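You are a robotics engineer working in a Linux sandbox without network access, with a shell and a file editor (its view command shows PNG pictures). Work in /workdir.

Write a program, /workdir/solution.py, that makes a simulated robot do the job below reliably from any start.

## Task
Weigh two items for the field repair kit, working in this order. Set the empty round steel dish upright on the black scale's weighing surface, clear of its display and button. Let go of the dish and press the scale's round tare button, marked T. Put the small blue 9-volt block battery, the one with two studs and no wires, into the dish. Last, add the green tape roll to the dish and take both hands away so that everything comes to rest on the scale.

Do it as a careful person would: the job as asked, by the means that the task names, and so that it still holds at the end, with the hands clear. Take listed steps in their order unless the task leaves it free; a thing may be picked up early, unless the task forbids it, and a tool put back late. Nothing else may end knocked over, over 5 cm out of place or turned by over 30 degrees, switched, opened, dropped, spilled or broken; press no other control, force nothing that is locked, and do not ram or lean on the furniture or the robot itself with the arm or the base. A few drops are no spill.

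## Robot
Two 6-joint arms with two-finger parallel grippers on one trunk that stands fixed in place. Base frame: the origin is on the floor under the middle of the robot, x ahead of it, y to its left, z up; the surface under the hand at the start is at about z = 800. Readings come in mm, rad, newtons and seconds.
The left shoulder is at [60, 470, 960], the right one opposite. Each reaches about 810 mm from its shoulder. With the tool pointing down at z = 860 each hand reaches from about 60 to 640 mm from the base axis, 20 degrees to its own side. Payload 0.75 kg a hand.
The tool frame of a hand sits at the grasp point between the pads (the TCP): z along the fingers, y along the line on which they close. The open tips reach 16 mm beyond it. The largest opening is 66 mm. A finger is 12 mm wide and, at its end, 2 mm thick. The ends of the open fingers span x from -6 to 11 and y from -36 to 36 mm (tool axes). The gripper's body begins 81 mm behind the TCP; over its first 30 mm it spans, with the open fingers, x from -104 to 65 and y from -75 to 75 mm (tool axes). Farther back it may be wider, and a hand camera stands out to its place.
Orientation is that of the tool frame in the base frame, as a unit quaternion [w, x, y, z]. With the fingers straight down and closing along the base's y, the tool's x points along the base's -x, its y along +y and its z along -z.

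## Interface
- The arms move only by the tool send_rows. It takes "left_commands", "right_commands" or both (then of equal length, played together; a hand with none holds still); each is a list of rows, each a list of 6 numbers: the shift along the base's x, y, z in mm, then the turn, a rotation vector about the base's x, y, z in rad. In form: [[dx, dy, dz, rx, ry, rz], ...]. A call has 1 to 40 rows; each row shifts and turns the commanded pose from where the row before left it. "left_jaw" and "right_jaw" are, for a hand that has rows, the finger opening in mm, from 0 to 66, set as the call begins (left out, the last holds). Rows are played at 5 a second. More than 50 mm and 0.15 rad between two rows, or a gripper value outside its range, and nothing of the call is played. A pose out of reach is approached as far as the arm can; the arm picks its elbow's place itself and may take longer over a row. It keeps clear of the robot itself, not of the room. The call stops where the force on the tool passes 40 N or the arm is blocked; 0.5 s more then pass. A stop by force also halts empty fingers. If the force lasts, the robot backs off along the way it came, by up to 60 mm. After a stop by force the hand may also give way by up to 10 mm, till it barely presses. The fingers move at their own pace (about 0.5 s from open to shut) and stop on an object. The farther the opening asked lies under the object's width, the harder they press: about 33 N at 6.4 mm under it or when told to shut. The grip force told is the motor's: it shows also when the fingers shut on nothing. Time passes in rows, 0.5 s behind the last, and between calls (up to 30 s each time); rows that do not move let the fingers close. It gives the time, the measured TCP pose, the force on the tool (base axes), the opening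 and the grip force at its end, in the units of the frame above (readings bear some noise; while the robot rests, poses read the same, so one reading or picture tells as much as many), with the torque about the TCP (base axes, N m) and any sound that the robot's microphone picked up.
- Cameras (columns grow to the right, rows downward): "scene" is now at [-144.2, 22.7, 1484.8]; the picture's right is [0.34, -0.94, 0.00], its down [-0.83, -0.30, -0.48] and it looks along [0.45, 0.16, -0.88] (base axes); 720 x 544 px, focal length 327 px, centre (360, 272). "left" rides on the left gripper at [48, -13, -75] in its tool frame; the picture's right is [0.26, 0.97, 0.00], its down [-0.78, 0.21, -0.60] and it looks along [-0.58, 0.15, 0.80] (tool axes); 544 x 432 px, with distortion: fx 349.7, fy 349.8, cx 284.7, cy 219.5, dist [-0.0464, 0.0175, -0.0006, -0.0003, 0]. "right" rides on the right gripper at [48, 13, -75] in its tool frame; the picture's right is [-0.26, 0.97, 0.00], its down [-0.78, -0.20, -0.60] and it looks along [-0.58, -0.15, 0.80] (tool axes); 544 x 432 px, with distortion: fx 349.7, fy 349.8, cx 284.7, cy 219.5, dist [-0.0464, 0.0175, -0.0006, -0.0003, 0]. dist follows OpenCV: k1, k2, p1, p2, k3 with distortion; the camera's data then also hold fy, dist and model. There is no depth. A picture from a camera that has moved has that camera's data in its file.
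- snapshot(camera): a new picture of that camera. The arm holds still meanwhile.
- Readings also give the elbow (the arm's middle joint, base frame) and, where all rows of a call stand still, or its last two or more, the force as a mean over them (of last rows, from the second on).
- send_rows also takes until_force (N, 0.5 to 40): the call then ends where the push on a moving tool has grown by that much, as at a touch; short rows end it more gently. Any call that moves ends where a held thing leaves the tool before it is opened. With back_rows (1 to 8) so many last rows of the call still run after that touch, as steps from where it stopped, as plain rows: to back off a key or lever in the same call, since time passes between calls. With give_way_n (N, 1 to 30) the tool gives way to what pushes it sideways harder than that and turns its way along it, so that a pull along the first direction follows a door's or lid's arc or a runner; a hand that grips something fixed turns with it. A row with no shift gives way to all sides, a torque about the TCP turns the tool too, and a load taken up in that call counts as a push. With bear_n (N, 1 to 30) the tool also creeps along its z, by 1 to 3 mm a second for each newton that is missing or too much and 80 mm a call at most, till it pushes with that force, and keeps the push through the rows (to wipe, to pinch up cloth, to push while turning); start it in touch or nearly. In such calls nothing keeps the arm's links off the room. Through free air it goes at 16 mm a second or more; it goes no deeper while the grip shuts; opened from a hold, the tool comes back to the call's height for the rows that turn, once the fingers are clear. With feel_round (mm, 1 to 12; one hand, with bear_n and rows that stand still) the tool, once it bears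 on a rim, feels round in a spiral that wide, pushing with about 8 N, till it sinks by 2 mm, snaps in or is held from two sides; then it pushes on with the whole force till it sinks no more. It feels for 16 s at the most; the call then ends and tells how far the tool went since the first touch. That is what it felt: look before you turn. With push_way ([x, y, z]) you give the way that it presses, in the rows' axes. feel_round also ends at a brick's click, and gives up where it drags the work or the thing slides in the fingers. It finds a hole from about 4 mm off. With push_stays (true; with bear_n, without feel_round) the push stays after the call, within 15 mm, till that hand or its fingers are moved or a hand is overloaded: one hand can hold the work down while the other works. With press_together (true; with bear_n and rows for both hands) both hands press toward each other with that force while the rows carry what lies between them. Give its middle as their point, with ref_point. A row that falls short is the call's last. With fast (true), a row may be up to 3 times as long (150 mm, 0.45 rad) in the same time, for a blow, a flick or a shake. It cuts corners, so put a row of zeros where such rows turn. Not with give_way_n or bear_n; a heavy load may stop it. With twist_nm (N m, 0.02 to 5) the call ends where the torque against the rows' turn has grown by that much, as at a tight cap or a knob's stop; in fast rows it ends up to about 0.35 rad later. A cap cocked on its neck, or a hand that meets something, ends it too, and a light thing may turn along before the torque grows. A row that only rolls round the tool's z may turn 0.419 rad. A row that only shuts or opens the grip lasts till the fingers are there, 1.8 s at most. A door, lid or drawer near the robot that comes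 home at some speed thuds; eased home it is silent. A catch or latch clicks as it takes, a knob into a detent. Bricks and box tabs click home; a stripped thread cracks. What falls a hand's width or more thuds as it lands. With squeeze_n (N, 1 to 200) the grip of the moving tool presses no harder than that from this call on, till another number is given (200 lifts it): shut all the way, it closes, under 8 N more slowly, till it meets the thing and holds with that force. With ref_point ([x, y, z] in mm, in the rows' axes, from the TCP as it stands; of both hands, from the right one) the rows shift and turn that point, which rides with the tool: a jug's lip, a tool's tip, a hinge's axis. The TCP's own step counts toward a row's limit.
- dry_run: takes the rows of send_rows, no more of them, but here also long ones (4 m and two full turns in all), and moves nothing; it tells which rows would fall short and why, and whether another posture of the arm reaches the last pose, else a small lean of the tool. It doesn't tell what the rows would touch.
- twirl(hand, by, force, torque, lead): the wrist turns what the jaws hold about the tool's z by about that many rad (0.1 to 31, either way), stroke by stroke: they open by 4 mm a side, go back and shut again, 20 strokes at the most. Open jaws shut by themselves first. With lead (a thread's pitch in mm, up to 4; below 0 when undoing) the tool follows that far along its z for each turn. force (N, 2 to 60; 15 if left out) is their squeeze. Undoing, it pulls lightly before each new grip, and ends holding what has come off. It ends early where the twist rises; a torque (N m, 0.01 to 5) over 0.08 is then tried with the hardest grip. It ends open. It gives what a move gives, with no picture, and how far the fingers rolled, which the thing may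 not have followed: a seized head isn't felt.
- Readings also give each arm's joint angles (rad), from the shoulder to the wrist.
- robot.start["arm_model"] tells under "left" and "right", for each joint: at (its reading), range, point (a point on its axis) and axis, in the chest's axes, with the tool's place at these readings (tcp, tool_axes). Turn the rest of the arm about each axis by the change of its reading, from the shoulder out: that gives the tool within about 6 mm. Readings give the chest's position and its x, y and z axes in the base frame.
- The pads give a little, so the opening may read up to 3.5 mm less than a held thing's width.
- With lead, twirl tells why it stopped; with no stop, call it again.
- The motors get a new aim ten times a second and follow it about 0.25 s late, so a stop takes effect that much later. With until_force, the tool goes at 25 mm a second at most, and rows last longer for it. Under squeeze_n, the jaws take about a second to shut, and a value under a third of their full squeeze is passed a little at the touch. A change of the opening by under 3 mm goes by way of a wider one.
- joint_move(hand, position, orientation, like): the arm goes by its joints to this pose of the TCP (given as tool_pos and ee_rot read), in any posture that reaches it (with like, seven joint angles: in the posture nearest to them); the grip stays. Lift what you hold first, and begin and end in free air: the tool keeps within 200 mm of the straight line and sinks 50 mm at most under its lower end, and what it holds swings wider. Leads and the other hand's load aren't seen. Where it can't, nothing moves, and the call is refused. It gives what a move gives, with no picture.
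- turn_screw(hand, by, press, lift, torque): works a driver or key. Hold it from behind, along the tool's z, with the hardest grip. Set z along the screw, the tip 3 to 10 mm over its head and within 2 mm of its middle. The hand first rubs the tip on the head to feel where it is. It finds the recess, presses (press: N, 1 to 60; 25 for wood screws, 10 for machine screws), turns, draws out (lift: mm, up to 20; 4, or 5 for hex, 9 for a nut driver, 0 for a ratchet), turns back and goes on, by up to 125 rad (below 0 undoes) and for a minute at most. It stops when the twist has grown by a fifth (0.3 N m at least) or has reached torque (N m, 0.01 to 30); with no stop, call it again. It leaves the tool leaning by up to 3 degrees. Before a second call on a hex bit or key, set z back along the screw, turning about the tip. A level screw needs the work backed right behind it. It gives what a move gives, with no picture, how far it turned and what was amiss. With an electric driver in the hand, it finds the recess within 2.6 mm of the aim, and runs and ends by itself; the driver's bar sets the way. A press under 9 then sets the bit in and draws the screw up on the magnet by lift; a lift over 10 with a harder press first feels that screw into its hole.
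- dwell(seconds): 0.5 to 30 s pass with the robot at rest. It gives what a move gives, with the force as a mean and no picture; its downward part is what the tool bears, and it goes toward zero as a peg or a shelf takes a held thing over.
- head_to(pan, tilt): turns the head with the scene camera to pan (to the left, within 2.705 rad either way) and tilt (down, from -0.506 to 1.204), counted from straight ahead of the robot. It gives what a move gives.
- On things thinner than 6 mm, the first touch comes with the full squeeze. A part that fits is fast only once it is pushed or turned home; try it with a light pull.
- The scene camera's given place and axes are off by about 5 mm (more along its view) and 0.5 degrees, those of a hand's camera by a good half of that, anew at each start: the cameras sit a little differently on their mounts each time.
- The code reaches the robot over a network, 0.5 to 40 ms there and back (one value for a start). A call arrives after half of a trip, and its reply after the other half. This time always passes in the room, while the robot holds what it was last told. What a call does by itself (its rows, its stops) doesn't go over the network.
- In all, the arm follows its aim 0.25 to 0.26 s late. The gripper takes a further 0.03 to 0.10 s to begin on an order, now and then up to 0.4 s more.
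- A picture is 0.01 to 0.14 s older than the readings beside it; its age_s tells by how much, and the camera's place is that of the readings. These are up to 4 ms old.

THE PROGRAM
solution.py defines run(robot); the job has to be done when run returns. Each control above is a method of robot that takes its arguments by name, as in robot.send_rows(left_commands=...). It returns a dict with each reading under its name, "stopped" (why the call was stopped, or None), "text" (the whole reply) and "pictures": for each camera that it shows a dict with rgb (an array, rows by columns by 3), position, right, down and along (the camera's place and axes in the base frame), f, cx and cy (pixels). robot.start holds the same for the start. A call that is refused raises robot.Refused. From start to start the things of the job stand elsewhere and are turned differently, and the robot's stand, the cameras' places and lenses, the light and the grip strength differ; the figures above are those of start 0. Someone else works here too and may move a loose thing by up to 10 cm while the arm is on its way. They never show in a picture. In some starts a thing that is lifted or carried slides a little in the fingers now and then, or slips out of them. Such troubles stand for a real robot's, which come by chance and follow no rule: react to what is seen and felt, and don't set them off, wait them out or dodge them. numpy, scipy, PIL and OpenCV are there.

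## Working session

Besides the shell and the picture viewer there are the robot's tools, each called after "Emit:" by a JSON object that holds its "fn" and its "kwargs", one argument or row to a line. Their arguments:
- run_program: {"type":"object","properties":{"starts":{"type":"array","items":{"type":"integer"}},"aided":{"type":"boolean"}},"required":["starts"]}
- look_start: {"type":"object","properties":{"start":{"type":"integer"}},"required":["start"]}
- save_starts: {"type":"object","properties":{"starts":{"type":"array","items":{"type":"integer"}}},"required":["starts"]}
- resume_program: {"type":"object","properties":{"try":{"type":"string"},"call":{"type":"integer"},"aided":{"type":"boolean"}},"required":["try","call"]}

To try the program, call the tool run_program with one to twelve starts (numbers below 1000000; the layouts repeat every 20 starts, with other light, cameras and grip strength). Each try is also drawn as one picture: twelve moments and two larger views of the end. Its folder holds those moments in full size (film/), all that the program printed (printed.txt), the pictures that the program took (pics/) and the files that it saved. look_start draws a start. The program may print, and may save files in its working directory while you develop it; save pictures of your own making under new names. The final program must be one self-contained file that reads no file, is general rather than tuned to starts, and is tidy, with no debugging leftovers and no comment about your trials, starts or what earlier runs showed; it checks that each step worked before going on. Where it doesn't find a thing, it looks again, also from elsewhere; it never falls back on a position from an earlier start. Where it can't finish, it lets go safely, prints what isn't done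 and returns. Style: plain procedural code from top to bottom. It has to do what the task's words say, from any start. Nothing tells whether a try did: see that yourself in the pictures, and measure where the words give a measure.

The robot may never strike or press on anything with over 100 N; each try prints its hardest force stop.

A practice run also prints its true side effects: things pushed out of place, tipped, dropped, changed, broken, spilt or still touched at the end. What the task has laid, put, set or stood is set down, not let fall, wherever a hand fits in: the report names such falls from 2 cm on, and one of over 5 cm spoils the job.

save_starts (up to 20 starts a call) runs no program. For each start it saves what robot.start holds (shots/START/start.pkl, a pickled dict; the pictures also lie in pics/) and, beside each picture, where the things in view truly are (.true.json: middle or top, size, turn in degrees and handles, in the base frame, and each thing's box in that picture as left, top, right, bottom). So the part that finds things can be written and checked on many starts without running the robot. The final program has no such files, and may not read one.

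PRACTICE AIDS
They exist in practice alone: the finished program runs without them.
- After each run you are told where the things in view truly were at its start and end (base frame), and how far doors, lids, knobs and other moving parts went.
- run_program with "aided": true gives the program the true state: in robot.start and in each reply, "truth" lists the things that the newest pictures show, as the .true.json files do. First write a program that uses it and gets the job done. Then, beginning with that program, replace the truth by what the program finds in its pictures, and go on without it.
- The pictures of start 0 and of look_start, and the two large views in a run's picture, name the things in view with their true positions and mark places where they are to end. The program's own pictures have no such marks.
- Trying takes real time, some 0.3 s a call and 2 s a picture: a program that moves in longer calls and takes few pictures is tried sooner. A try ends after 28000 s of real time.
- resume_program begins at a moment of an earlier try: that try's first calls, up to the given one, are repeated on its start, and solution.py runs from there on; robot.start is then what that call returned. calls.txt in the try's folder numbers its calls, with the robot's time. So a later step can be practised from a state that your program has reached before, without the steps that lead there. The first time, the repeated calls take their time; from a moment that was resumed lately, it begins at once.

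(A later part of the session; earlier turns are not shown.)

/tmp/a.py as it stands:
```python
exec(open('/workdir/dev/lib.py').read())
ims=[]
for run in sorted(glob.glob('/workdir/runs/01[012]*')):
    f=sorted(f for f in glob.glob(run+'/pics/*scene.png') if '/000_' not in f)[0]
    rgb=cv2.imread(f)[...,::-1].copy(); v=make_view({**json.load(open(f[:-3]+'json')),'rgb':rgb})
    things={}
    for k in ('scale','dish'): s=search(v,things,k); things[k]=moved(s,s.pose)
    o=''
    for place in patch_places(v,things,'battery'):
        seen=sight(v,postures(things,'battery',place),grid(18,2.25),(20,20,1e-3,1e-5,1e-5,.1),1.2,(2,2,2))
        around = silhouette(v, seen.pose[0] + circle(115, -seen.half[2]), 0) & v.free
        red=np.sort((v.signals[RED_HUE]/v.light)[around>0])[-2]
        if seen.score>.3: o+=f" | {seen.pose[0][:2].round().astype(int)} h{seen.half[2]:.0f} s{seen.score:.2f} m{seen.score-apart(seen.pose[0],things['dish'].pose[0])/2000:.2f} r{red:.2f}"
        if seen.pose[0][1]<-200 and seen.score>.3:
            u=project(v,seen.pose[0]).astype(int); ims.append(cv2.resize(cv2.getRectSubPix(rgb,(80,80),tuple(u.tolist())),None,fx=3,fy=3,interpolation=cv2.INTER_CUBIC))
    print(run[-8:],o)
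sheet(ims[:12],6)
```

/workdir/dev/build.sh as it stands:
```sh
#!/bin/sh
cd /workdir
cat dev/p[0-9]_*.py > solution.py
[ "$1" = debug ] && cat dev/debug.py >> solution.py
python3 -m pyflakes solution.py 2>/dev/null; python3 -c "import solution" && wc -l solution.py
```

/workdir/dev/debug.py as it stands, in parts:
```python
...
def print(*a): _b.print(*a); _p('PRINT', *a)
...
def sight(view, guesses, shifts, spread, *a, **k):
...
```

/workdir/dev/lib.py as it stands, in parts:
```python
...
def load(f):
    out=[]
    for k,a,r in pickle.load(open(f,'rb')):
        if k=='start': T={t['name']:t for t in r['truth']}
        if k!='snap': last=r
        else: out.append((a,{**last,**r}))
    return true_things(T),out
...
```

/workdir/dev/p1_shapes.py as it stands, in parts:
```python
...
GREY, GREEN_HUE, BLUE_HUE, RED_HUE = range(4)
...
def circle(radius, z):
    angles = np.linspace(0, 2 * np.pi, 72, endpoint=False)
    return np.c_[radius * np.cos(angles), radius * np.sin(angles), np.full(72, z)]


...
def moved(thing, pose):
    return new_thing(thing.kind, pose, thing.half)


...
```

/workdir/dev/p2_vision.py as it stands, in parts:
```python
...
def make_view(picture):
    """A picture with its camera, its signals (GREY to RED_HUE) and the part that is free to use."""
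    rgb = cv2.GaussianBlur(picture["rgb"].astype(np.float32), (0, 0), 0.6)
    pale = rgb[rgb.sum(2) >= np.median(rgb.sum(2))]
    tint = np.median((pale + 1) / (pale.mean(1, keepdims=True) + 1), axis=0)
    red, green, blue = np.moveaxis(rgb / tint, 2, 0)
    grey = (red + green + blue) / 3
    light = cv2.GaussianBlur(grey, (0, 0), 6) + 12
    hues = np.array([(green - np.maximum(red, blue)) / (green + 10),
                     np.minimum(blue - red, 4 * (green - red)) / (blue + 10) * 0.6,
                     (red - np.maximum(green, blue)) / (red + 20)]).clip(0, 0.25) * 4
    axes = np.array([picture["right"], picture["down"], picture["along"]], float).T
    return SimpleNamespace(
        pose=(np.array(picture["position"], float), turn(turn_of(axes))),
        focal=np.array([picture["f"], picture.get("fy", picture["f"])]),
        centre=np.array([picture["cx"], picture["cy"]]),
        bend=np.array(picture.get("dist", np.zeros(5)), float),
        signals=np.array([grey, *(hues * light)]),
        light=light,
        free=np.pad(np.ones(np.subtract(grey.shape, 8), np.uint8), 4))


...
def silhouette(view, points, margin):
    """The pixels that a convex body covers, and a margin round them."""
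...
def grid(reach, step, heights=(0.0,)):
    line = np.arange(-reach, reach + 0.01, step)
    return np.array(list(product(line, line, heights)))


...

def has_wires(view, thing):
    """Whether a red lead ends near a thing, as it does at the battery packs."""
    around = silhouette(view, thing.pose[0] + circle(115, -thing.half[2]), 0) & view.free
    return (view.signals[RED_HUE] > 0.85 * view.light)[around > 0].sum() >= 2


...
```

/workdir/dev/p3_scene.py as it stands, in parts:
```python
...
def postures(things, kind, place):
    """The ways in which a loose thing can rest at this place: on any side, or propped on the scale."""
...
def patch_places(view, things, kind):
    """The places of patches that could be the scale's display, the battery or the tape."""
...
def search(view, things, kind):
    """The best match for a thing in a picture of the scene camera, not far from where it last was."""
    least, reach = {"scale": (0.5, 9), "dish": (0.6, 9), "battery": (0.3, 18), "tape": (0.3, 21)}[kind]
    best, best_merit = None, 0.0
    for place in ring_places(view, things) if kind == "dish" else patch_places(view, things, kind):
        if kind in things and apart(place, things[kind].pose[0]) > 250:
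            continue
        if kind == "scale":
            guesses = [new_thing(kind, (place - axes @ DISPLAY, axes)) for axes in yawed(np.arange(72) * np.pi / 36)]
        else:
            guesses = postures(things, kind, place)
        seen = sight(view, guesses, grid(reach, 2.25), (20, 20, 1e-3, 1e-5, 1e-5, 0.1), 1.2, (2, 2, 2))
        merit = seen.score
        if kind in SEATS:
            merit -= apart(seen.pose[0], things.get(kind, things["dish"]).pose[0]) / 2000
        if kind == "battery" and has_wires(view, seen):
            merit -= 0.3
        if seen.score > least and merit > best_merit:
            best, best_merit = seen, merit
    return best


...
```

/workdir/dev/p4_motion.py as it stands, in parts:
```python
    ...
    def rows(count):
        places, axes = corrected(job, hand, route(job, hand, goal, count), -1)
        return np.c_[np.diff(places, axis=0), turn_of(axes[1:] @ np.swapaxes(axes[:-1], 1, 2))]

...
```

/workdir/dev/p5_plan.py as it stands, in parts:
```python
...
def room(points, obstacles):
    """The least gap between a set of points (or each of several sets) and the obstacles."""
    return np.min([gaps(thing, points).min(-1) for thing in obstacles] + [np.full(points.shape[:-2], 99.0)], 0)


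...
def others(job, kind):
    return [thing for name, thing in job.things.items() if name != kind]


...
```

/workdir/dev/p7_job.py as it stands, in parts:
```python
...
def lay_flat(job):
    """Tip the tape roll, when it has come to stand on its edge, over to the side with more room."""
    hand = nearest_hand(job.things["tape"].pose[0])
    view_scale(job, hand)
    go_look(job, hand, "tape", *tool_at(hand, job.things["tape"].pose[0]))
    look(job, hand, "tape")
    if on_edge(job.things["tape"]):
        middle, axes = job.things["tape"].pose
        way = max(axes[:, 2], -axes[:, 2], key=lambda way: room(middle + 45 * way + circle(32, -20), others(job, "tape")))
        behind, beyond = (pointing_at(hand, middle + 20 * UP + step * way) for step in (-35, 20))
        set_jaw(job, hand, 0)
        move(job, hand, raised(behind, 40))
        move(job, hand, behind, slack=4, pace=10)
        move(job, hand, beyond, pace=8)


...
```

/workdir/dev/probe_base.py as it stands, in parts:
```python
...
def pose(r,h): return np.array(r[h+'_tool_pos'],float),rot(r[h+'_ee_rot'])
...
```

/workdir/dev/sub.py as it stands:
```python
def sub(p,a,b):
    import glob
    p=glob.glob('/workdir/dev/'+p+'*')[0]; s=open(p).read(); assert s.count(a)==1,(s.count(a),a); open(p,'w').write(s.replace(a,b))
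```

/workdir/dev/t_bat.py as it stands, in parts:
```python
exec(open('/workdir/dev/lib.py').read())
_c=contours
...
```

```bash
cd /workdir; ls shots | tr '\n' ' '; ls shots/0 shots/0/pics; python3 - <<'E'
import json,glob
import numpy as np
for s in range(20):
    f=glob.glob(f'/workdir/shots/{s}/pics/*scene*true.json')
    if not f: continue
    T=json.load(open(f[0]))
    if isinstance(T,dict): T=T.get('things',T)
    if s==0: print([ (t['name'],t.get('size')) for t in T])
    print(s,[(t['name'][:14],np.round(t['centre'][:2]).astype(int).tolist()) for t in T if 'centre' in t and ('batt' in t['name'] or 'pack' in t['name'] or t['name'] in('parts scale','parts dish','insulating tape'))])
E
python3 /tmp/a.py
```

```text
0 1 10 11 12 13 14 15 16 17 18 19 2 3 4 5 6 7 8 9 shots/0:
pics
start.pkl

shots/0/pics:
000_left.json
000_left.png
000_left.true.json
000_right.json
000_right.png
000_right.true.json
000_scene.json
000_scene.png
000_scene.true.json
[('parts dish', [150.0, 146.0, 42.0]), ('parts scale pan', [146.0, 140.0]), ('parts scale tare button', None), ('block battery', [26.0, 18.0, 48.0]), ('insulating tape', [62.0, 62.0, 19.0]), ('parts scale', [170.0, 220.0, 18.0]), ('red battery plug', [7.0, 4.0, 18.0]), ('black shrink sleeve', [5.0, 40.0, 4.0]), ('black pack lead', None), ('red pack lead', None), ('purple battery pack', [63.0, 28.0, 16.0]), ('red encoder power wire', None), ('clear balance plug', [18.0, 7.0, 21.0]), ('black encoder power wire', None), ('motor phase socket', [6.0, 3.0, 6.0]), ('axle carrier', [72.0, 100.0, 47.0])]
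0 [('parts dish', [390, 131]), ('block battery', [377, 374]), ('insulating tap', [388, 293]), ('parts scale', [380, -100]), ('red battery pl', [658, -9]), ('black pack lea', [674, 47]), ('red pack lead', [675, 47]), ('purple battery', [669, 54])]
1 [('parts dish', [311, 55]), ('block battery', [348, 205]), ('insulating tap', [377, 345]), ('parts scale', [380, -150]), ('black sleeved ', [654, 37]), ('purple battery', [669, 4]), ('black pack lea', [674, -3]), ('red pack lead', [675, -3])]
2 [('parts dish', [480, 94]), ('block battery', [385, 300]), ('insulating tap', [528, 245]), ('parts scale', [430, -150]), ('black sleeved ', [704, 38])]
3 [('parts dish', [405, 147]), ('block battery', [325, 417]), ('insulating tap', [409, 370]), ('parts scale', [380, -50]), ('red battery pl', [658, 41]), ('black pack lea', [674, 97]), ('purple battery', [669, 104]), ('red pack lead', [675, 97]), ('black sleeved ', [654, 137])]
4 [('parts dish', [287, 84]), ('block battery', [372, 213]), ('insulating tap', [413, 311]), ('parts scale', [380, -150]), ('red battery pl', [658, -59]), ('black pack lea', [674, -2]), ('red pack lead', [675, -2]), ('purple battery', [669, 5]), ('black sleeved ', [654, 38])]
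5 [('parts dish', [351, 44]), ('block battery', [354, 343]), ('insulating tap', [435, 253]), ('parts scale', [380, -150]), ('red battery pl', [658, -59]), ('black pack lea', [674, -2]), ('red pack lead', [675, -2]), ('purple battery', [669, 5]), ('black sleeved ', [654, 38])]
6 [('parts dish', [428, 184]), ('block battery', [314, 186]), ('insulating tap', [488, 409]), ('parts scale', [430, -50]), ('red battery pl', [708, 41]), ('black pack lea', [724, 97]), ('red pack lead', [725, 97]), ('purple battery', [719, 104])]
7 [('parts dish', [380, 95]), ('block battery', [256, 173]), ('insulating tap', [354, 254]), ('parts scale', [380, -100]), ('black sleeved ', [654, 88]), ('red battery pl', [658, -9]), ('purple battery', [669, 55]), ('black pack lea', [674, 48]), ('red pack lead', [675, 48])]
8 [('parts dish', [400, 110]), ('block battery', [420, 340]), ('insulating tap', [335, 290]), ('parts scale', [380, -100]), ('red battery pl', [658, -9]), ('black pack lea', [674, 47]), ('red pack lead', [675, 47]), ('purple battery', [669, 54]), ('black sleeved ', [654, 87])]
9 [('parts dish', [439, 149]), ('block battery', [395, 275]), ('insulating tap', [375, 373]), ('parts scale', [380, -50]), ('red battery pl', [658, 41]), ('black pack lea', [674, 97]), ('red pack lead', [675, 97]), ('purple battery', [669, 104])]
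10 [('parts dish', [333, 110]), ('block battery', [352, 301]), ('insulating tap', [346, 380]), ('parts scale', [380, -100]), ('red battery pl', [658, -9]), ('black sleeved ', [654, 88]), ('black pack lea', [674, 48]), ('purple battery', [669, 55]), ('red pack lead', [675, 48])]
11 [('parts dish', [334, 128]), ('block battery', [361, 296]), ('insulating tap', [465, 388]), ('parts scale', [380, -100]), ('red battery pl', [658, -9]), ('black pack lea', [674, 48]), ('red pack lead', [675, 48]), ('purple battery', [669, 55]), ('black sleeved ', [654, 88])]
12 [('parts dish', [336, 121]), ('block battery', [325, 363]), ('insulating tap', [427, 311]), ('parts scale', [380, -100]), ('red battery pl', [658, -9]), ('black sleeved ', [654, 87]), ('black pack lea', [674, 47]), ('purple battery', [669, 54]), ('red pack lead', [675, 47])]
13 [('parts dish', [302, -7]), ('block battery', [251, 293]), ('insulating tap', [459, 85]), ('parts scale', [380, -200]), ('black sleeved ', [654, -12]), ('purple battery', [669, -45]), ('black pack lea', [674, -52]), ('red pack lead', [675, -52]), ('red battery pl', [658, -109])]
14 [('parts dish', [444, 98]), ('block battery', [267, 327]), ('insulating tap', [372, 355]), ('parts scale', [380, -100]), ('black sleeved ', [654, 87]), ('red battery pl', [658, -9]), ('purple battery', [669, 54]), ('black pack lea', [674, 47]), ('red pack lead', [675, 47])]
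15 [('parts dish', [325, 160]), ('block battery', [250, 434]), ('insulating tap', [454, 431]), ('yellow spare p', [670, -365]), ('blue spare pac', [670, -295]), ('black spare pa', [736, -371]), ('red spare pack', [736, -359]), ('black spare pa', [736, -301])]
16 [('parts dish', [374, 171]), ('block battery', [313, 392]), ('insulating tap', [537, 262]), ('parts scale', [430, -50])]
17 [('parts dish', [299, 193]), ('block battery', [418, 302]), ('insulating tap', [399, 424]), ('parts scale', [380, -50]), ('red battery pl', [658, 41]), ('black pack lea', [674, 97]), ('red pack lead', [675, 97]), ('purple battery', [669, 104])]
18 [('parts dish', [369, 54]), ('block battery', [301, 345]), ('insulating tap', [312, 200]), ('parts scale', [380, -150]), ('red battery pl', [658, -59]), ('black pack lea', [674, -3]), ('red pack lead', [675, -3]), ('purple battery', [669, 4]), ('black sleeved ', [654, 37])]
19 [('parts dish', [494, 98]), ('block battery', [361, 158]), ('insulating tap', [425, 251]), ('parts scale', [430, -100]), ('black sleeved ', [704, 88])]
_start10  | [ 676 -347] h9 s0.71 m0.43 r1.00 | [359 308] h22 s0.68 m0.58 r0.41
_start11  | [ 671 -347] h9 s0.69 m0.40 r1.00 | [364 296] h22 s0.64 m0.55 r0.14
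_start12  | [ 674 -343] h9 s0.72 m0.43 r0.98 | [330 375] h22 s0.66 m0.54 r0.32
0_start5  | [ 653 -388] h9 s0.66 m0.39 r1.00 | [352 348] h22 s0.67 m0.52 r0.72
0_start6  | [ 732 -291] h9 s0.69 m0.41 r0.83 | [330 194] h22 s0.62 m0.56 r0.40
0_start9  | [ 677 -296] h9 s0.66 m0.41 r1.00 | [409 275] h22 s0.57 m0.50 r0.44
1_start0  | [ 670 -335] h9 s0.69 m0.42 r1.00 | [392 395] h13 s0.69 m0.57 r0.58
1_start1  | [ 686 -415] h9 s0.72 m0.43 r1.00 | [360 202] h22 s0.51 m0.43 r0.22
_start13  | [ 664 -448] h9 s0.69 m0.41 r1.00 | [261 293] h22 s0.69 m0.53 r0.35
_start14  | [ 689 -355] h9 s0.77 m0.51 r1.00 | [276 324] h22 s0.60 m0.45 r0.38
_start15  | [ 553 1020] h22 s0.32 m-0.12 r0.50 | [488 983] h13 s0.34 m-0.07 r0.50 | [ 669 -287] h9 s0.69 m0.40 r1.00 | [247 445] h22 s0.71 m0.57 r0.38
_start16  | [ 718 -291] h9 s0.72 m0.43 r1.00 | [318 404] h22 s0.75 m0.63 r0.26
_start17  | [509 971] h9 s0.49 m0.08 r0.45 | [ 680 -292] h9 s0.69 m0.38 r1.00 | [439 312] h13 s0.47 m0.39 r0.66
_start18  | [ 668 -385] h9 s0.70 m0.43 r0.73 | [311 360] h22 s0.69 m0.54 r0.30
_start19  | [ 703 -341] h9 s0.70 m0.45 r0.97 | [363 162] h22 s0.47 m0.41 r0.56
start120  | [ 670 -342] h9 s0.73 m0.45 r1.00 | [379 383] h22 s0.65 m0.53 r0.50
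start127  | [ 661 -349] h9 s0.73 m0.47 r0.99 | [254 174] h22 s0.53 m0.45 r0.40
start133  | [ 677 -443] h9 s0.71 m0.42 r1.00 | [257 300] h22 s0.64 m0.49 r0.28
```

```bash
cd /workdir; python3 - <<'E'
import json,glob
T=json.load(open(glob.glob('/workdir/shots/15/pics/*scene*true.json')[0]))
if isinstance(T,dict): T=T.get('things',T)
for t in T: print({k:v for k,v in t.items() if k in('name','centre','size','yaw')})
E
```

```text
{'name': 'parts dish', 'centre': [325.0, 160.0, 821.0], 'size': [150.0, 146.0, 42.0], 'yaw': -82.0}
{'name': 'parts scale pan', 'size': [146.0, 140.0], 'yaw': -90.0}
{'name': 'parts scale tare button', 'centre': [294.0, -105.0, 819.0]}
{'name': 'block battery', 'centre': [250.0, 434.0, 824.0], 'size': [26.0, 18.0, 48.0], 'yaw': 53.0}
{'name': 'insulating tape', 'centre': [454.0, 431.0, 809.0], 'size': [62.0, 62.0, 19.0], 'yaw': -180.0}
{'name': 'bare spare frame', 'centre': [585.0, -504.0, 801.0], 'size': [123.0, 122.0, 2.0], 'yaw': -70.0}
{'name': 'bare spare frame', 'centre': [584.0, -630.0, 801.0], 'size': [123.0, 122.0, 2.0], 'yaw': -20.0}
{'name': 'yellow spare pack', 'centre': [670.0, -365.0, 808.0], 'size': [63.0, 28.0, 16.0], 'yaw': 0.0}
{'name': 'spare distance sensor', 'centre': [700.0, -495.0, 802.0], 'size': [25.0, 18.0, 4.0], 'yaw': -104.0}
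{'name': 'blue spare pack', 'centre': [670.0, -295.0, 808.0], 'size': [63.0, 28.0, 16.0], 'yaw': 0.0}
{'name': 'spare distance sensor', 'centre': [725.0, -450.0, 802.0], 'size': [25.0, 18.0, 4.0], 'yaw': -82.0}
{'name': 'spare controller board', 'centre': [715.0, -595.0, 806.0], 'size': [52.0, 29.0, 13.0], 'yaw': -80.0}
{'name': 'black spare pack lead', 'centre': [736.0, -371.0, 803.0]}
{'name': 'red spare pack lead', 'centre': [736.0, -359.0, 803.0]}
{'name': 'M3 screw', 'centre': [565.0, 586.0, 803.0], 'size': [5.0, 19.0, 5.0], 'yaw': -160.0}
{'name': 'black spare pack lead', 'centre': [736.0, -301.0, 803.0]}
```

View /tmp/a.png

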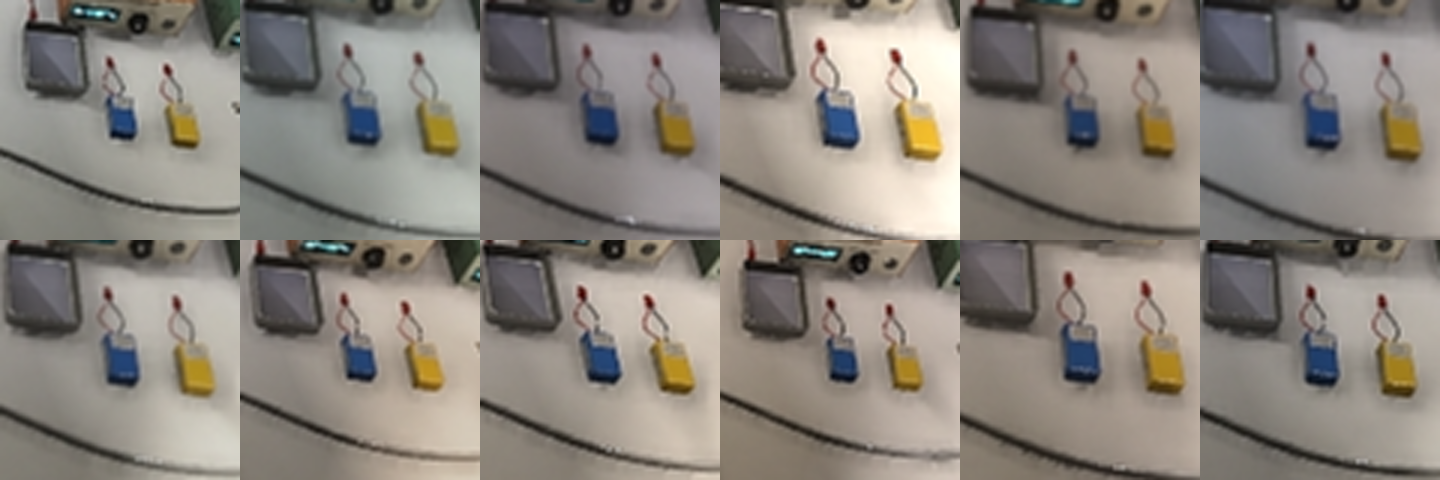

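```bash
cd /workdir; cat > /tmp/b.py <<'E'
exec(open('/workdir/dev/lib.py').read())
from multiprocessing import Pool
def one(f):
    rgb=cv2.imread(f)[...,::-1].copy(); v=make_view({**json.load(open(f[:-3]+'json')),'rgb':rgb})
    r=cv2.GaussianBlur(rgb.astype(np.float32),(0,0),0.6)
    pale = r[r.sum(2) >= np.median(r.sum(2))]
    tint = np.median((pale + 1) / (pale.mean(1, keepdims=True) + 1), axis=0)
    R,G,B=np.moveaxis(r/tint,2,0)
    pure=4*(R-G-np.abs(G-B))/(R+20)
    pure2=4*(R-np.maximum(G,B)-np.maximum(G-B,0))/(R+20)
    things={}
    for k in ('scale','dish'):
        s=search(v,things,k)
        if not s: return []
        things[k]=moved(s,s.pose)
    out=[]
    for place in patch_places(v,things,'battery'):
        seen=sight(v,postures(things,'battery',place),grid(18,2.25),(20,20,1e-3,1e-5,1e-5,.1),1.2,(2,2,2))
        if seen.score<.3: continue
        rel=seen.pose[0]-things['scale'].pose[0]
        pack=np.hypot(rel[0]-295,rel[1]+243)<50
        row=[f,pack,seen.pose[0].round().tolist(),seen.score]
        for rad in (115,130):
            around = silhouette(v, seen.pose[0] + circle(rad, -seen.half[2]), 0) & v.free
            row+=[np.sort(x[around>0])[-2] for x in (v.signals[RED_HUE]/v.light,pure,pure2)]
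        out.append(row)
    return out
fs=[]
for run in sorted(glob.glob('/workdir/runs/01[012]*')):
    g=sorted(glob.glob(run+'/pics/*scene.png')); fs+=g[1:]
fs+=glob.glob('/workdir/shots/*/pics/000_scene.png')
with Pool(8) as p: rows=sum(p.map(one,fs),[])
pickle.dump(rows,open('/tmp/rows.pkl','wb'))
np.set_printoptions(precision=2)
for pack in (True,False):
    a=np.array([r[4:] for r in rows if r[1]==pack and abs(r[2][1])<700]); print(pack,len(a)); print(np.percentile(a,[0,2,10,50,90,98,100],axis=0))
E
nproc; time python3 /tmp/b.py
```

```text
2
Still running in the background as job /tmp/bash_jobs.1000/91f2e444ebbe (pid 4866).
```

```bash
cat /tmp/bash_jobs.1000/91f2e444ebbe/stdout /tmp/bash_jobs.1000/91f2e444ebbe/stderr
```

```text
2
True 140
[[0.23 0.17 0.17 0.23 0.17 0.17]
 [0.63 0.23 0.23 0.63 0.25 0.25]
 [0.79 0.74 0.74 0.91 0.81 0.81]
 [1.   1.2  1.2  1.   1.21 1.21]
 [1.   1.67 1.67 1.   1.82 1.82]
 [1.   1.9  1.9  1.   1.93 1.93]
 [1.   1.95 1.95 1.   1.97 1.97]]
False 147
[[ 0.04 -0.05 -0.05  0.04 -0.05 -0.05]
 [ 0.07 -0.04 -0.04  0.12 -0.01 -0.01]
 [ 0.23  0.01  0.01  0.25  0.03  0.03]
 [ 0.37  0.22  0.22  0.39  0.23  0.23]
 [ 0.61  0.3   0.3   0.67  0.3   0.3 ]
 [ 0.72  0.38  0.38  0.74  0.38  0.38]
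 [ 0.75  0.5   0.5   0.79  0.5   0.5 ]]

real	19m45.052s
user	35m55.158s
sys	1m16.353s
```

```bash
cd /workdir; python3 - <<'E'
import pickle,numpy as np
rows=pickle.load(open('/tmp/rows.pkl','rb'))
for r in sorted([r for r in rows if r[1]],key=lambda r:r[8])[:14]: print(r[0][-40:],r[2],np.round(r[3:],2))
print()
for r in sorted([r for r in rows if not r[1] and abs(r[2][1])<700],key=lambda r:-r[8])[:6]: print(r[0][-40:],r[2],np.round(r[3:],2))
E
```

```text
/workdir/shots/11/pics/000_scene.png [670.0, -347.0, 809.0] [0.68 0.61 0.17 0.17 0.61 0.17 0.17]
/workdir/shots/10/pics/000_scene.png [677.0, -348.0, 809.0] [0.65 0.23 0.19 0.19 0.23 0.19 0.19]
/workdir/shots/3/pics/000_scene.png [657.0, -276.0, 809.0] [0.45 0.26 0.23 0.23 0.27 0.23 0.23]
/workdir/shots/12/pics/000_scene.png [677.0, -343.0, 809.0] [0.71 0.69 0.23 0.23 0.69 0.26 0.26]
/workdir/shots/2/pics/000_scene.png [698.0, -393.0, 809.0] [0.74 0.64 0.38 0.38 0.64 0.38 0.38]
/workdir/shots/5/pics/000_scene.png [642.0, -384.0, 809.0] [0.65 0.68 0.46 0.46 0.68 0.48 0.48]
/workdir/shots/18/pics/000_scene.png [669.0, -388.0, 809.0] [0.72 0.67 0.63 0.63 0.72 0.66 0.66]
kdir/runs/011_start18/pics/030_scene.png [667.0, -386.0, 809.0] [0.71 0.79 0.72 0.72 0.93 0.77 0.77]
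kdir/runs/011_start18/pics/085_scene.png [666.0, -387.0, 809.0] [0.72 0.79 0.74 0.74 0.92 0.78 0.78]
kdir/runs/011_start18/pics/007_scene.png [668.0, -385.0, 809.0] [0.7  0.73 0.57 0.57 0.93 0.78 0.78]
rkdir/runs/010_start6/pics/071_scene.png [732.0, -291.0, 809.0] [0.69 0.79 0.79 0.79 0.79 0.79 0.79]
kdir/runs/011_start18/pics/148_scene.png [667.0, -385.0, 809.0] [0.71 0.78 0.69 0.69 0.94 0.79 0.79]
rkdir/runs/010_start6/pics/027_scene.png [732.0, -291.0, 809.0] [0.7  0.79 0.79 0.79 0.79 0.79 0.79]
kdir/runs/011_start18/pics/222_scene.png [666.0, -385.0, 809.0] [0.72 0.78 0.72 0.72 0.94 0.8  0.8 ]

rkdir/runs/011_start0/pics/245_scene.png [428.0, -55.0, 854.0] [0.55 0.58 0.5  0.5  0.58 0.5  0.5 ]
kdir/runs/011_start14/pics/249_scene.png [439.0, -75.0, 854.0] [0.63 0.64 0.43 0.43 0.64 0.43 0.43]
rkdir/runs/010_start5/pics/302_scene.png [343.0, -159.0, 854.0] [0.59 0.72 0.38 0.38 0.72 0.38 0.38]
kdir/runs/011_start17/pics/126_scene.png [389.0, -11.0, 854.0] [0.38 0.39 0.37 0.37 0.39 0.37 0.37]
kdir/runs/011_start15/pics/167_scene.png [379.0, -7.0, 854.0] [0.48 0.72 0.37 0.37 0.72 0.37 0.37]
dir/runs/012_start127/pics/007_scene.png [254.0, 174.0, 822.0] [0.53 0.4  0.36 0.36 0.4  0.36 0.36]
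```

```bash
cd /workdir; python3 - <<'E'
exec(open('dev/sub.py').read())
sub('p2_','(red - np.maximum(green, blue)) / (red + 20)','(red - green - np.abs(green - blue)) / (red + 20)')
sub('p2_','''def has_wires(view, thing):
    """Whether a red lead ends near a thing, as it does at the battery packs."""
    around = silhouette(view, thing.pose[0] + circle(115, -thing.half[2]), 0) & view.free
    return (view.signals[RED_HUE] > 0.85 * view.light)[around > 0].sum() >= 2
''','''def wiring(view, thing):
    """How clearly a red lead or plug shows near a thing, as it does at the battery packs; 1 at most."""
    around = silhouette(view, thing.pose[0] + circle(130, -thing.half[2]), 0) & view.free
    redness = np.sort((around * view.signals[RED_HUE] / view.light).ravel())[-2]
    return max(redness - 0.4, 0) / 0.6
''')
sub('p3_','''        if kind == "battery" and has_wires(view, seen):
            merit -= 0.3
''','''        if kind == "battery" and kind not in things:
            merit -= wiring(view, seen)
''')
E
grep -n "^def\|^class" dev/p*.py | wc -l; awk 'length>120{print FILENAME": "FNR": "length}' dev/p[0-9]_*.py; cat dev/drop.py; dev/build.sh; python3 -m pyflakes --version
```

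```text
123
dev/p7_job.py: 126: 122


# ================= drop test
_rng = np.random.default_rng()
_PLAN = {k: (_rng.integers(0, n), _rng.uniform(0.1, 1.0)) for k, n in (('dish', 1), ('battery', 2), ('tape', 2)) if _rng.random() < 0.7}
_send = send
def send(job, hand, rows, **options):
    k = job.arms[hand].held
    if k in _PLAN and not options and np.linalg.norm(np.sum(rows, 0)[:2]) > 90:
        skip, f = _PLAN[k]
        if skip and apart(tool_pose(job, hand)[0] + np.sum(rows, 0)[:3], pan_middle(job)) > 90:
            return _send(job, hand, rows)
        del _PLAN[k]
        _send(job, hand, rows[:max(1, round(f * len(rows)))])
        p = job.things[k].pose[0]
        _send(job, hand, [[0.0] * 6] * 4, **{hand + '_jaw': jaw_width(job, hand) + 14})
        _send(job, hand, [[0.0, 0.0, 8.0, 0, 0, 0]] * 3)
        _send(job, hand, [[0.0] * 6] * 4, **{hand + '_jaw': 0.0})
        raise Trouble(f'TEST DROP {k} at {p.round()}')
    return _send(job, hand, rows, **options)
1163 solution.py
python3.13: No module named pyflakes
```

```bash
cd /workdir; python3 - <<'E'
exec(open('dev/sub.py').read())
sub('p7_','''        way = max(axes[:, 2], -axes[:, 2], key=lambda way: room(middle + 45 * way + circle(32, -20), others(job, "tape")))
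''','''        landing = middle + circle(32, -20)
        way = max(axes[:, 2], -axes[:, 2], key=lambda way: room(landing + 45 * way, others(job, "tape")))
''')
E
dev/build.sh debug
```

```text
1246 solution.py
```

Emit:
{"fn": "run_program", "kwargs": {
  "starts": [22,23,24,28,45,54,66,78],
  "aided": false
}}

```text
start 22: the program ran to its end; ended at 348 s after 208 calls; force stops 0; side effects: none; picture: runs/019_start22/film.png
truly, at the start (base frame, mm): parts dish middle [480.0, 94.0, 821.0], turned -67.0 degrees; parts scale pan top [448.0, -150.0, 818.0], turned -90.0 degrees; parts scale tare button middle [344.0, -205.0, 819.0], slid to -0.0 (shut 0.0, open 2.0); block battery middle [385.0, 300.0, 824.0], turned 96.0 degrees; insulating tape middle [528.0, 245.0, 809.0], turned -100.0 degrees; parts scale middle [430.0, -150.0, 809.0], turned -90.0 degrees; red battery plug middle [708.0, -59.0, 846.0], turned 162.0 degrees; black sleeved pack cable middle [704.0, 38.0, 834.0]; clear balance plug middle [716.0, 76.0, 848.0], turned -151.0 degrees; purple battery pack middle [719.0, 5.0, 843.0], turned -88.0 degrees; black pack lead middle [724.0, -2.0, 851.0]; red pack lead middle [725.0, -2.0, 852.0]; LED strip offcut middle [694.0, 38.0, 804.0]; axle carrier middle [726.0, 7.0, 823.0], turned -89.0 degrees; red balance lead middle [721.0, 50.0, 845.0]; sleeved voltage regulator middle [745.0, 5.0, 840.0], turned -90.0 degrees
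truly, at the end (base frame, mm): parts dish middle [448.0, -149.0, 839.0], turned -11.0 degrees; parts scale pan top [448.0, -150.0, 818.0], turned -90.0 degrees; parts scale tare button middle [344.0, -205.0, 819.0], slid to -0.0 (shut 0.0, open 2.0); block battery middle [414.0, -165.0, 856.0], turned 31.0 degrees; insulating tape middle [466.0, -135.0, 841.0], turned -145.0 degrees; bare spare frame middle [635.0, -604.0, 801.0], turned -70.0 degrees; flux brush middle [629.0, 600.0, 805.0], turned -10.0 degrees; purple pasted board middle [615.0, 715.0, 806.0], turned -98.0 degrees
truly, parts that move: parts scale tare button slides from 0 (shut) to 2 (open) mm: -0 at the start, -0 to 2 on the way, -0 at the end
END calls 208 cpu 97

start 23: the program ran to its end; ended at 299 s after 170 calls; force stops 0; side effects: none; picture: runs/019_start23/film.png
truly, at the start (base frame, mm): parts dish middle [405.0, 147.0, 821.0], turned 74.0 degrees; parts scale pan top [398.0, -50.0, 818.0], turned -90.0 degrees; parts scale tare button middle [294.0, -105.0, 819.0], slid to -0.0 (shut 0.0, open 2.0); block battery middle [325.0, 417.0, 824.0], turned 27.0 degrees; insulating tape middle [409.0, 370.0, 809.0], turned 105.0 degrees; parts scale middle [380.0, -50.0, 809.0], turned -90.0 degrees; red battery plug middle [658.0, 41.0, 846.0], turned 162.0 degrees; clear balance plug middle [666.0, 176.0, 848.0], turned -151.0 degrees; black sleeved pack cable middle [654.0, 138.0, 834.0]; purple battery pack middle [669.0, 105.0, 843.0], turned -88.0 degrees; black pack lead middle [674.0, 98.0, 851.0]; red pack lead middle [675.0, 98.0, 852.0]; red balance lead middle [671.0, 150.0, 845.0]; LED strip offcut middle [644.0, 138.0, 804.0]; axle carrier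 middle [676.0, 107.0, 823.0], turned -89.0 degrees
truly, at the end (base frame, mm): parts dish middle [402.0, -48.0, 839.0], turned 103.0 degrees; parts scale pan top [398.0, -50.0, 818.0], turned -90.0 degrees; parts scale tare button middle [294.0, -105.0, 819.0], slid to -0.0 (shut 0.0, open 2.0); block battery middle [384.0, -18.0, 856.0], turned -59.0 degrees; insulating tape middle [412.0, -73.0, 841.0], turned 56.0 degrees; bare spare frame middle [585.0, -504.0, 801.0], turned -70.0 degrees; bare spare frame middle [584.0, -630.0, 801.0], turned -20.0 degrees; flux brush middle [579.0, 700.0, 805.0], turned -10.0 degrees
truly, parts that move: parts scale tare button slides from 0 (shut) to 2 (open) mm: -0 at the start, -0 to 2 on the way, -0 at the end
END calls 170 cpu 84

start 24: the program ran to its end; ended at 334 s after 193 calls; force stops 0; side effects: none; picture: runs/019_start24/film.png
truly, at the start (base frame, mm): parts dish middle [287.0, 84.0, 821.0], turned -93.0 degrees; parts scale pan top [398.0, -150.0, 818.0], turned -90.0 degrees; parts scale tare button middle [294.0, -205.0, 819.0], slid to -0.0 (shut 0.0, open 2.0); block battery middle [372.0, 213.0, 824.0], turned -163.0 degrees; insulating tape middle [413.0, 311.0, 809.0], turned 74.0 degrees; parts scale middle [380.0, -150.0, 809.0], turned -90.0 degrees; red battery plug middle [658.0, -59.0, 846.0], turned 162.0 degrees; black pack lead middle [674.0, -3.0, 851.0]; red pack lead middle [675.0, -3.0, 852.0]; purple battery pack middle [669.0, 4.0, 843.0], turned -88.0 degrees; black sleeved pack cable middle [654.0, 37.0, 834.0]; LED strip offcut middle [644.0, 38.0, 804.0]; axle carrier middle [676.0, 7.0, 823.0], turned -89.0 degrees; red balance lead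 middle [671.0, 50.0, 845.0]; clear balance plug middle [666.0, 76.0, 848.0], turned -151.0 degrees; sleeved voltage regulator middle [695.0, 5.0, 840.0], turned -90.0 degrees
truly, at the end (base frame, mm): parts dish middle [397.0, -149.0, 839.0], turned -149.0 degrees; parts scale pan top [398.0, -150.0, 818.0], turned -90.0 degrees; parts scale tare button middle [294.0, -205.0, 819.0], slid to -0.0 (shut 0.0, open 2.0); block battery middle [432.0, -130.0, 856.0], turned 29.0 degrees; insulating tape middle [377.0, -150.0, 841.0], turned 45.0 degrees; bare spare frame middle [585.0, -604.0, 801.0], turned -70.0 degrees; flux brush middle [580.0, 600.0, 805.0], turned -10.0 degrees; purple pasted board middle [565.0, 715.0, 806.0], turned -98.0 degrees; bare spare frame middle [584.0, -730.0, 801.0], turned -20.0 degrees; yellow spare pack middle [670.0, -465.0, 808.0], turned 0.0 degrees; blue heat-proof board middle [575.0, 780.0, 802.0], turned -90.0 degrees
truly, parts that move: parts scale tare button slides from 0 (shut) to 2 (open) mm: -0 at the start, -0 to 2 on the way, -0 at the end
END calls 193 cpu 93

start 28: the program ran to its end; ended at 392 s after 227 calls; force stops 0; side effects: none; picture: runs/019_start28/film.png
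truly, at the start (base frame, mm): parts dish middle [400.0, 110.0, 821.0], turned 150.0 degrees; parts scale pan top [398.0, -100.0, 818.0], turned -90.0 degrees; parts scale tare button middle [294.0, -155.0, 819.0], slid to -0.0 (shut 0.0, open 2.0); block battery middle [420.0, 340.0, 824.0], turned -157.0 degrees; insulating tape middle [335.0, 290.0, 809.0], turned 44.0 degrees; parts scale middle [380.0, -100.0, 809.0], turned -90.0 degrees; red battery plug middle [658.0, -9.0, 846.0], turned 162.0 degrees
truly, at the end (base frame, mm): parts dish middle [392.0, -105.0, 839.0], turned 71.0 degrees; parts scale pan top [398.0, -100.0, 818.0], turned -90.0 degrees; parts scale tare button middle [294.0, -155.0, 819.0], slid to -0.0 (shut 0.0, open 2.0); block battery middle [410.0, -68.0, 856.0], turned 150.0 degrees; insulating tape middle [402.0, -121.0, 841.0], turned -20.0 degrees; bare spare frame middle [585.0, -554.0, 801.0], turned -70.0 degrees; flux brush middle [580.0, 650.0, 805.0], turned -10.0 degrees; bare spare frame middle [584.0, -680.0, 801.0], turned -20.0 degrees; purple pasted board middle [565.0, 765.0, 806.0], turned -98.0 degrees
truly, parts that move: parts scale tare button slides from 0 (shut) to 2 (open) mm: -0 at the start, -0 to 2 on the way, -0 at the end
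Trying again, as the tape is not where it was.
END calls 227 cpu 120

start 45: the program ran to its end; ended at 381 s after 216 calls; force stops 0; side effects: none; picture: runs/019_start45/film.png
truly, at the start (base frame, mm): parts dish middle [351.0, 44.0, 821.0], turned -15.0 degrees; parts scale pan top [398.0, -150.0, 818.0], turned -90.0 degrees; parts scale tare button middle [294.0, -205.0, 819.0], slid to -0.0 (shut 0.0, open 2.0); block battery middle [354.0, 343.0, 824.0], turned 56.0 degrees; insulating tape middle [435.0, 253.0, 809.0], turned -72.0 degrees; parts scale middle [380.0, -150.0, 809.0], turned -90.0 degrees; red battery plug middle [658.0, -59.0, 846.0], turned 162.0 degrees; black pack lead middle [674.0, -3.0, 851.0]; red pack lead middle [675.0, -3.0, 852.0]; purple battery pack middle [669.0, 4.0, 843.0], turned -88.0 degrees; black sleeved pack cable middle [654.0, 37.0, 834.0]; LED strip offcut middle [644.0, 38.0, 804.0]; axle carrier middle [676.0, 7.0, 823.0], turned -89.0 degrees; red balance lead middle [671.0, 50.0, 845.0]; clear balance plug middle [666.0, 76.0, 848.0], turned -151.0 degrees; sleeved voltage regulator middle [695.0, 5.0, 840.0], turned -90.0 degrees
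truly, at the end (base frame, mm): parts dish middle [390.0, -146.0, 839.0], turned -93.0 degrees; parts scale pan top [398.0, -150.0, 818.0], turned -90.0 degrees; parts scale tare button middle [294.0, -205.0, 819.0], slid to -0.0 (shut 0.0, open 2.0); block battery middle [369.0, -176.0, 856.0], turned 61.0 degrees; insulating tape middle [397.0, -124.0, 841.0], turned -114.0 degrees; flux brush middle [580.0, 600.0, 805.0], turned -10.0 degrees; bare spare frame middle [585.0, -604.0, 801.0], turned -70.0 degrees; purple pasted board middle [565.0, 715.0, 806.0], turned -98.0 degrees; bare spare frame middle [584.0, -730.0, 801.0], turned -20.0 degrees; blue heat-proof board middle [575.0, 780.0, 802.0], turned -90.0 degrees; green power board middle [575.0, 820.0, 809.0], turned -84.0 degrees; yellow spare pack middle [670.0, -465.0, 808.0], turned 0.0 degrees
truly, parts that move: parts scale tare button slides from 0 (shut) to 2 (open) mm: -0 at the start, -0 to 2 on the way, -0 at the end
Trying again, as the dish is not where it was.
END calls 216 cpu 114

start 54: the program ran to its end; ended at 354 s after 204 calls; force stops 0; side effects: none; picture: runs/019_start54/film.png
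truly, at the start (base frame, mm): parts dish middle [444.0, 98.0, 821.0], turned 92.0 degrees; parts scale pan top [398.0, -100.0, 818.0], turned -90.0 degrees; parts scale tare button middle [294.0, -155.0, 819.0], slid to -0.0 (shut 0.0, open 2.0); block battery middle [267.0, 327.0, 824.0], turned 55.0 degrees; insulating tape middle [372.0, 355.0, 809.0], turned -140.0 degrees; parts scale middle [380.0, -100.0, 809.0], turned -90.0 degrees; red battery plug middle [658.0, -9.0, 846.0], turned 162.0 degrees; clear balance plug middle [666.0, 126.0, 848.0], turned -151.0 degrees
truly, at the end (base frame, mm): parts dish middle [399.0, -102.0, 839.0], turned 19.0 degrees; parts scale pan top [398.0, -100.0, 818.0], turned -90.0 degrees; parts scale tare button middle [294.0, -155.0, 819.0], slid to -0.0 (shut 0.0, open 2.0); block battery middle [418.0, -72.0, 856.0], turned 61.0 degrees; insulating tape middle [397.0, -127.0, 841.0], turned 115.0 degrees; bare spare frame middle [585.0, -554.0, 801.0], turned -70.0 degrees; bare spare frame middle [584.0, -680.0, 801.0], turned -20.0 degrees; flux brush middle [580.0, 650.0, 805.0], turned -10.0 degrees; purple pasted board middle [565.0, 765.0, 806.0], turned -98.0 degrees
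truly, parts that move: parts scale tare button slides from 0 (shut) to 2 (open) mm: -0 at the start, -0 to 2 on the way, -0 at the end
END calls 204 cpu 103

start 66: the program ran to its end; ended at 313 s after 185 calls; force stops 0; side effects: none; picture: runs/019_start66/film.png
truly, at the start (base frame, mm): parts dish middle [428.0, 184.0, 821.0], turned 93.0 degrees; parts scale pan top [448.0, -50.0, 818.0], turned -90.0 degrees; parts scale tare button middle [344.0, -105.0, 819.0], slid to -0.0 (shut 0.0, open 2.0); block battery middle [314.0, 186.0, 824.0], turned -1.0 degrees; insulating tape middle [488.0, 409.0, 809.0], turned -59.0 degrees; parts scale middle [430.0, -50.0, 809.0], turned -90.0 degrees; red battery plug middle [708.0, 41.0, 846.0], turned 162.0 degrees; black pack lead middle [724.0, 97.0, 851.0]; red pack lead middle [725.0, 97.0, 852.0]; purple battery pack middle [719.0, 104.0, 843.0], turned -88.0 degrees; black sleeved pack cable middle [704.0, 137.0, 834.0]
truly, at the end (base frame, mm): parts dish middle [442.0, -55.0, 839.0], turned 18.0 degrees; parts scale pan top [448.0, -50.0, 818.0], turned -90.0 degrees; parts scale tare button middle [344.0, -105.0, 819.0], slid to -0.0 (shut 0.0, open 2.0); block battery middle [422.0, -20.0, 856.0], turned -60.0 degrees; insulating tape middle [457.0, -71.0, 841.0], turned -106.0 degrees; bare spare frame middle [635.0, -504.0, 801.0], turned -70.0 degrees; bare spare frame middle [634.0, -630.0, 801.0], turned -20.0 degrees; flux brush middle [630.0, 700.0, 805.0], turned -10.0 degrees
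truly, parts that move: parts scale tare button slides from 0 (shut) to 2 (open) mm: -0 at the start, -0 to 2 on the way, -0 at the end
END calls 185 cpu 84

start 78: the program ran to its end; ended at 374 s after 231 calls; force stops 0; side effects: none; picture: runs/019_start78/film.png
truly, at the start (base frame, mm): parts dish middle [369.0, 54.0, 821.0], turned -83.0 degrees; parts scale pan top [398.0, -150.0, 818.0], turned -90.0 degrees; parts scale tare button middle [294.0, -205.0, 819.0], slid to -0.0 (shut 0.0, open 2.0); block battery middle [301.0, 345.0, 824.0], turned -171.0 degrees; insulating tape middle [312.0, 200.0, 809.0], turned 177.0 degrees; parts scale middle [380.0, -150.0, 809.0], turned -90.0 degrees; red battery plug middle [658.0, -59.0, 846.0], turned 162.0 degrees; black pack lead middle [674.0, -3.0, 851.0]; red pack lead middle [675.0, -3.0, 852.0]; purple battery pack middle [669.0, 4.0, 843.0], turned -88.0 degrees; axle carrier middle [676.0, 7.0, 823.0], turned -89.0 degrees; LED strip offcut middle [644.0, 38.0, 804.0]; sleeved voltage regulator middle [695.0, 5.0, 840.0], turned -90.0 degrees
truly, at the end (base frame, mm): parts dish middle [403.0, -141.0, 839.0], turned -121.0 degrees; parts scale pan top [398.0, -150.0, 818.0], turned -90.0 degrees; block battery middle [366.0, -159.0, 856.0], turned 31.0 degrees; insulating tape middle [423.0, -136.0, 841.0], turned 119.0 degrees; bare spare frame middle [585.0, -604.0, 801.0], turned -70.0 degrees; flux brush middle [580.0, 600.0, 805.0], turned -10.0 degrees; purple pasted board middle [565.0, 715.0, 806.0], turned -98.0 degrees; bare spare frame middle [584.0, -730.0, 801.0], turned -20.0 degrees; blue heat-proof board middle [575.0, 780.0, 802.0], turned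 -90.0 degrees; yellow spare pack middle [670.0, -465.0, 808.0], turned 0.0 degrees
truly, parts that move: parts scale tare button slides from 0 (shut) to 2 (open) mm: -0 at the start, -0 to 2 on the way, -0 at the end
Trying again, as the dish does not stay put.
END calls 231 cpu 105
```

```bash
cd /workdir; python3 dev/brief.py 019; grep -h "left_gripper\|^  #" runs/019_start22/debug.txt | grep -n "until_force"
```

```text
019_start22 diR 3 T 1 baL> 1 baR 2 taL> 2 taR 2 | sc0.95@14 di0.68@18 ba0.73@21 ta0.84@34 F37
019_start23 diL 3 T 1 baL ~-12/nan 2 taL> 2 taR 2 | sc1.00@1 di0.91@14 ba0.79@11 ta0.77@30 F33
019_start24 diR 3 T 1 baL> 1 baR 2 taL> 2 taR 2 | sc0.98@1 di0.69@17 ba0.69@12 ta0.83@33 F28
019_start28 diL 3 T 1 baL> 1 baR 2 taL> [the tape is not where it was.] 2 taL> 2 taR 2 | sc0.98@26 di0.71@16 ba0.81@11 ta0.05@22 F27
019_start45 diR [the dish is not where it was.] diR 3 T 1 baL> ~-15/nan 1 baR ~-6/nan 2 taL> 2 taR 2 | sc0.97@23 di0.05@3 ba0.64@34 ta0.74@35 F31
019_start54 diL 3 T 1 baL> 1 baR 2 taL> 2 taR 2 | sc0.98@1 di0.77@16 ba0.89@14 ta0.86@32 F30
019_start66 diL 3 T 1 baL 2 taL> 2 taR 2 | sc0.99@1 di0.63@4 ba0.67@12 ta0.77@29 F37
019_start78 diR [the dish does not stay put.] diR 3 T 1 baL> 1 baR 2 taL> 2 taR 2 | sc0.98@8 di0.67@23 ba0.65@17 ta0.80@39 F26
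38:  #52 t94.4 r n10 d[  0.   0. -25.] got[  0.3   0.2 -14.3] p[345.5, -199.1, 834.3] F[-0.2, -1.8, 1.9] w0.0 g26.0 {'until_force': 8} stopped in row 8 (right hand): the force on the tool changed by as much as was asked; the commanded pose now lies on the row's line, as far along as the tool got ['heard: click']
```

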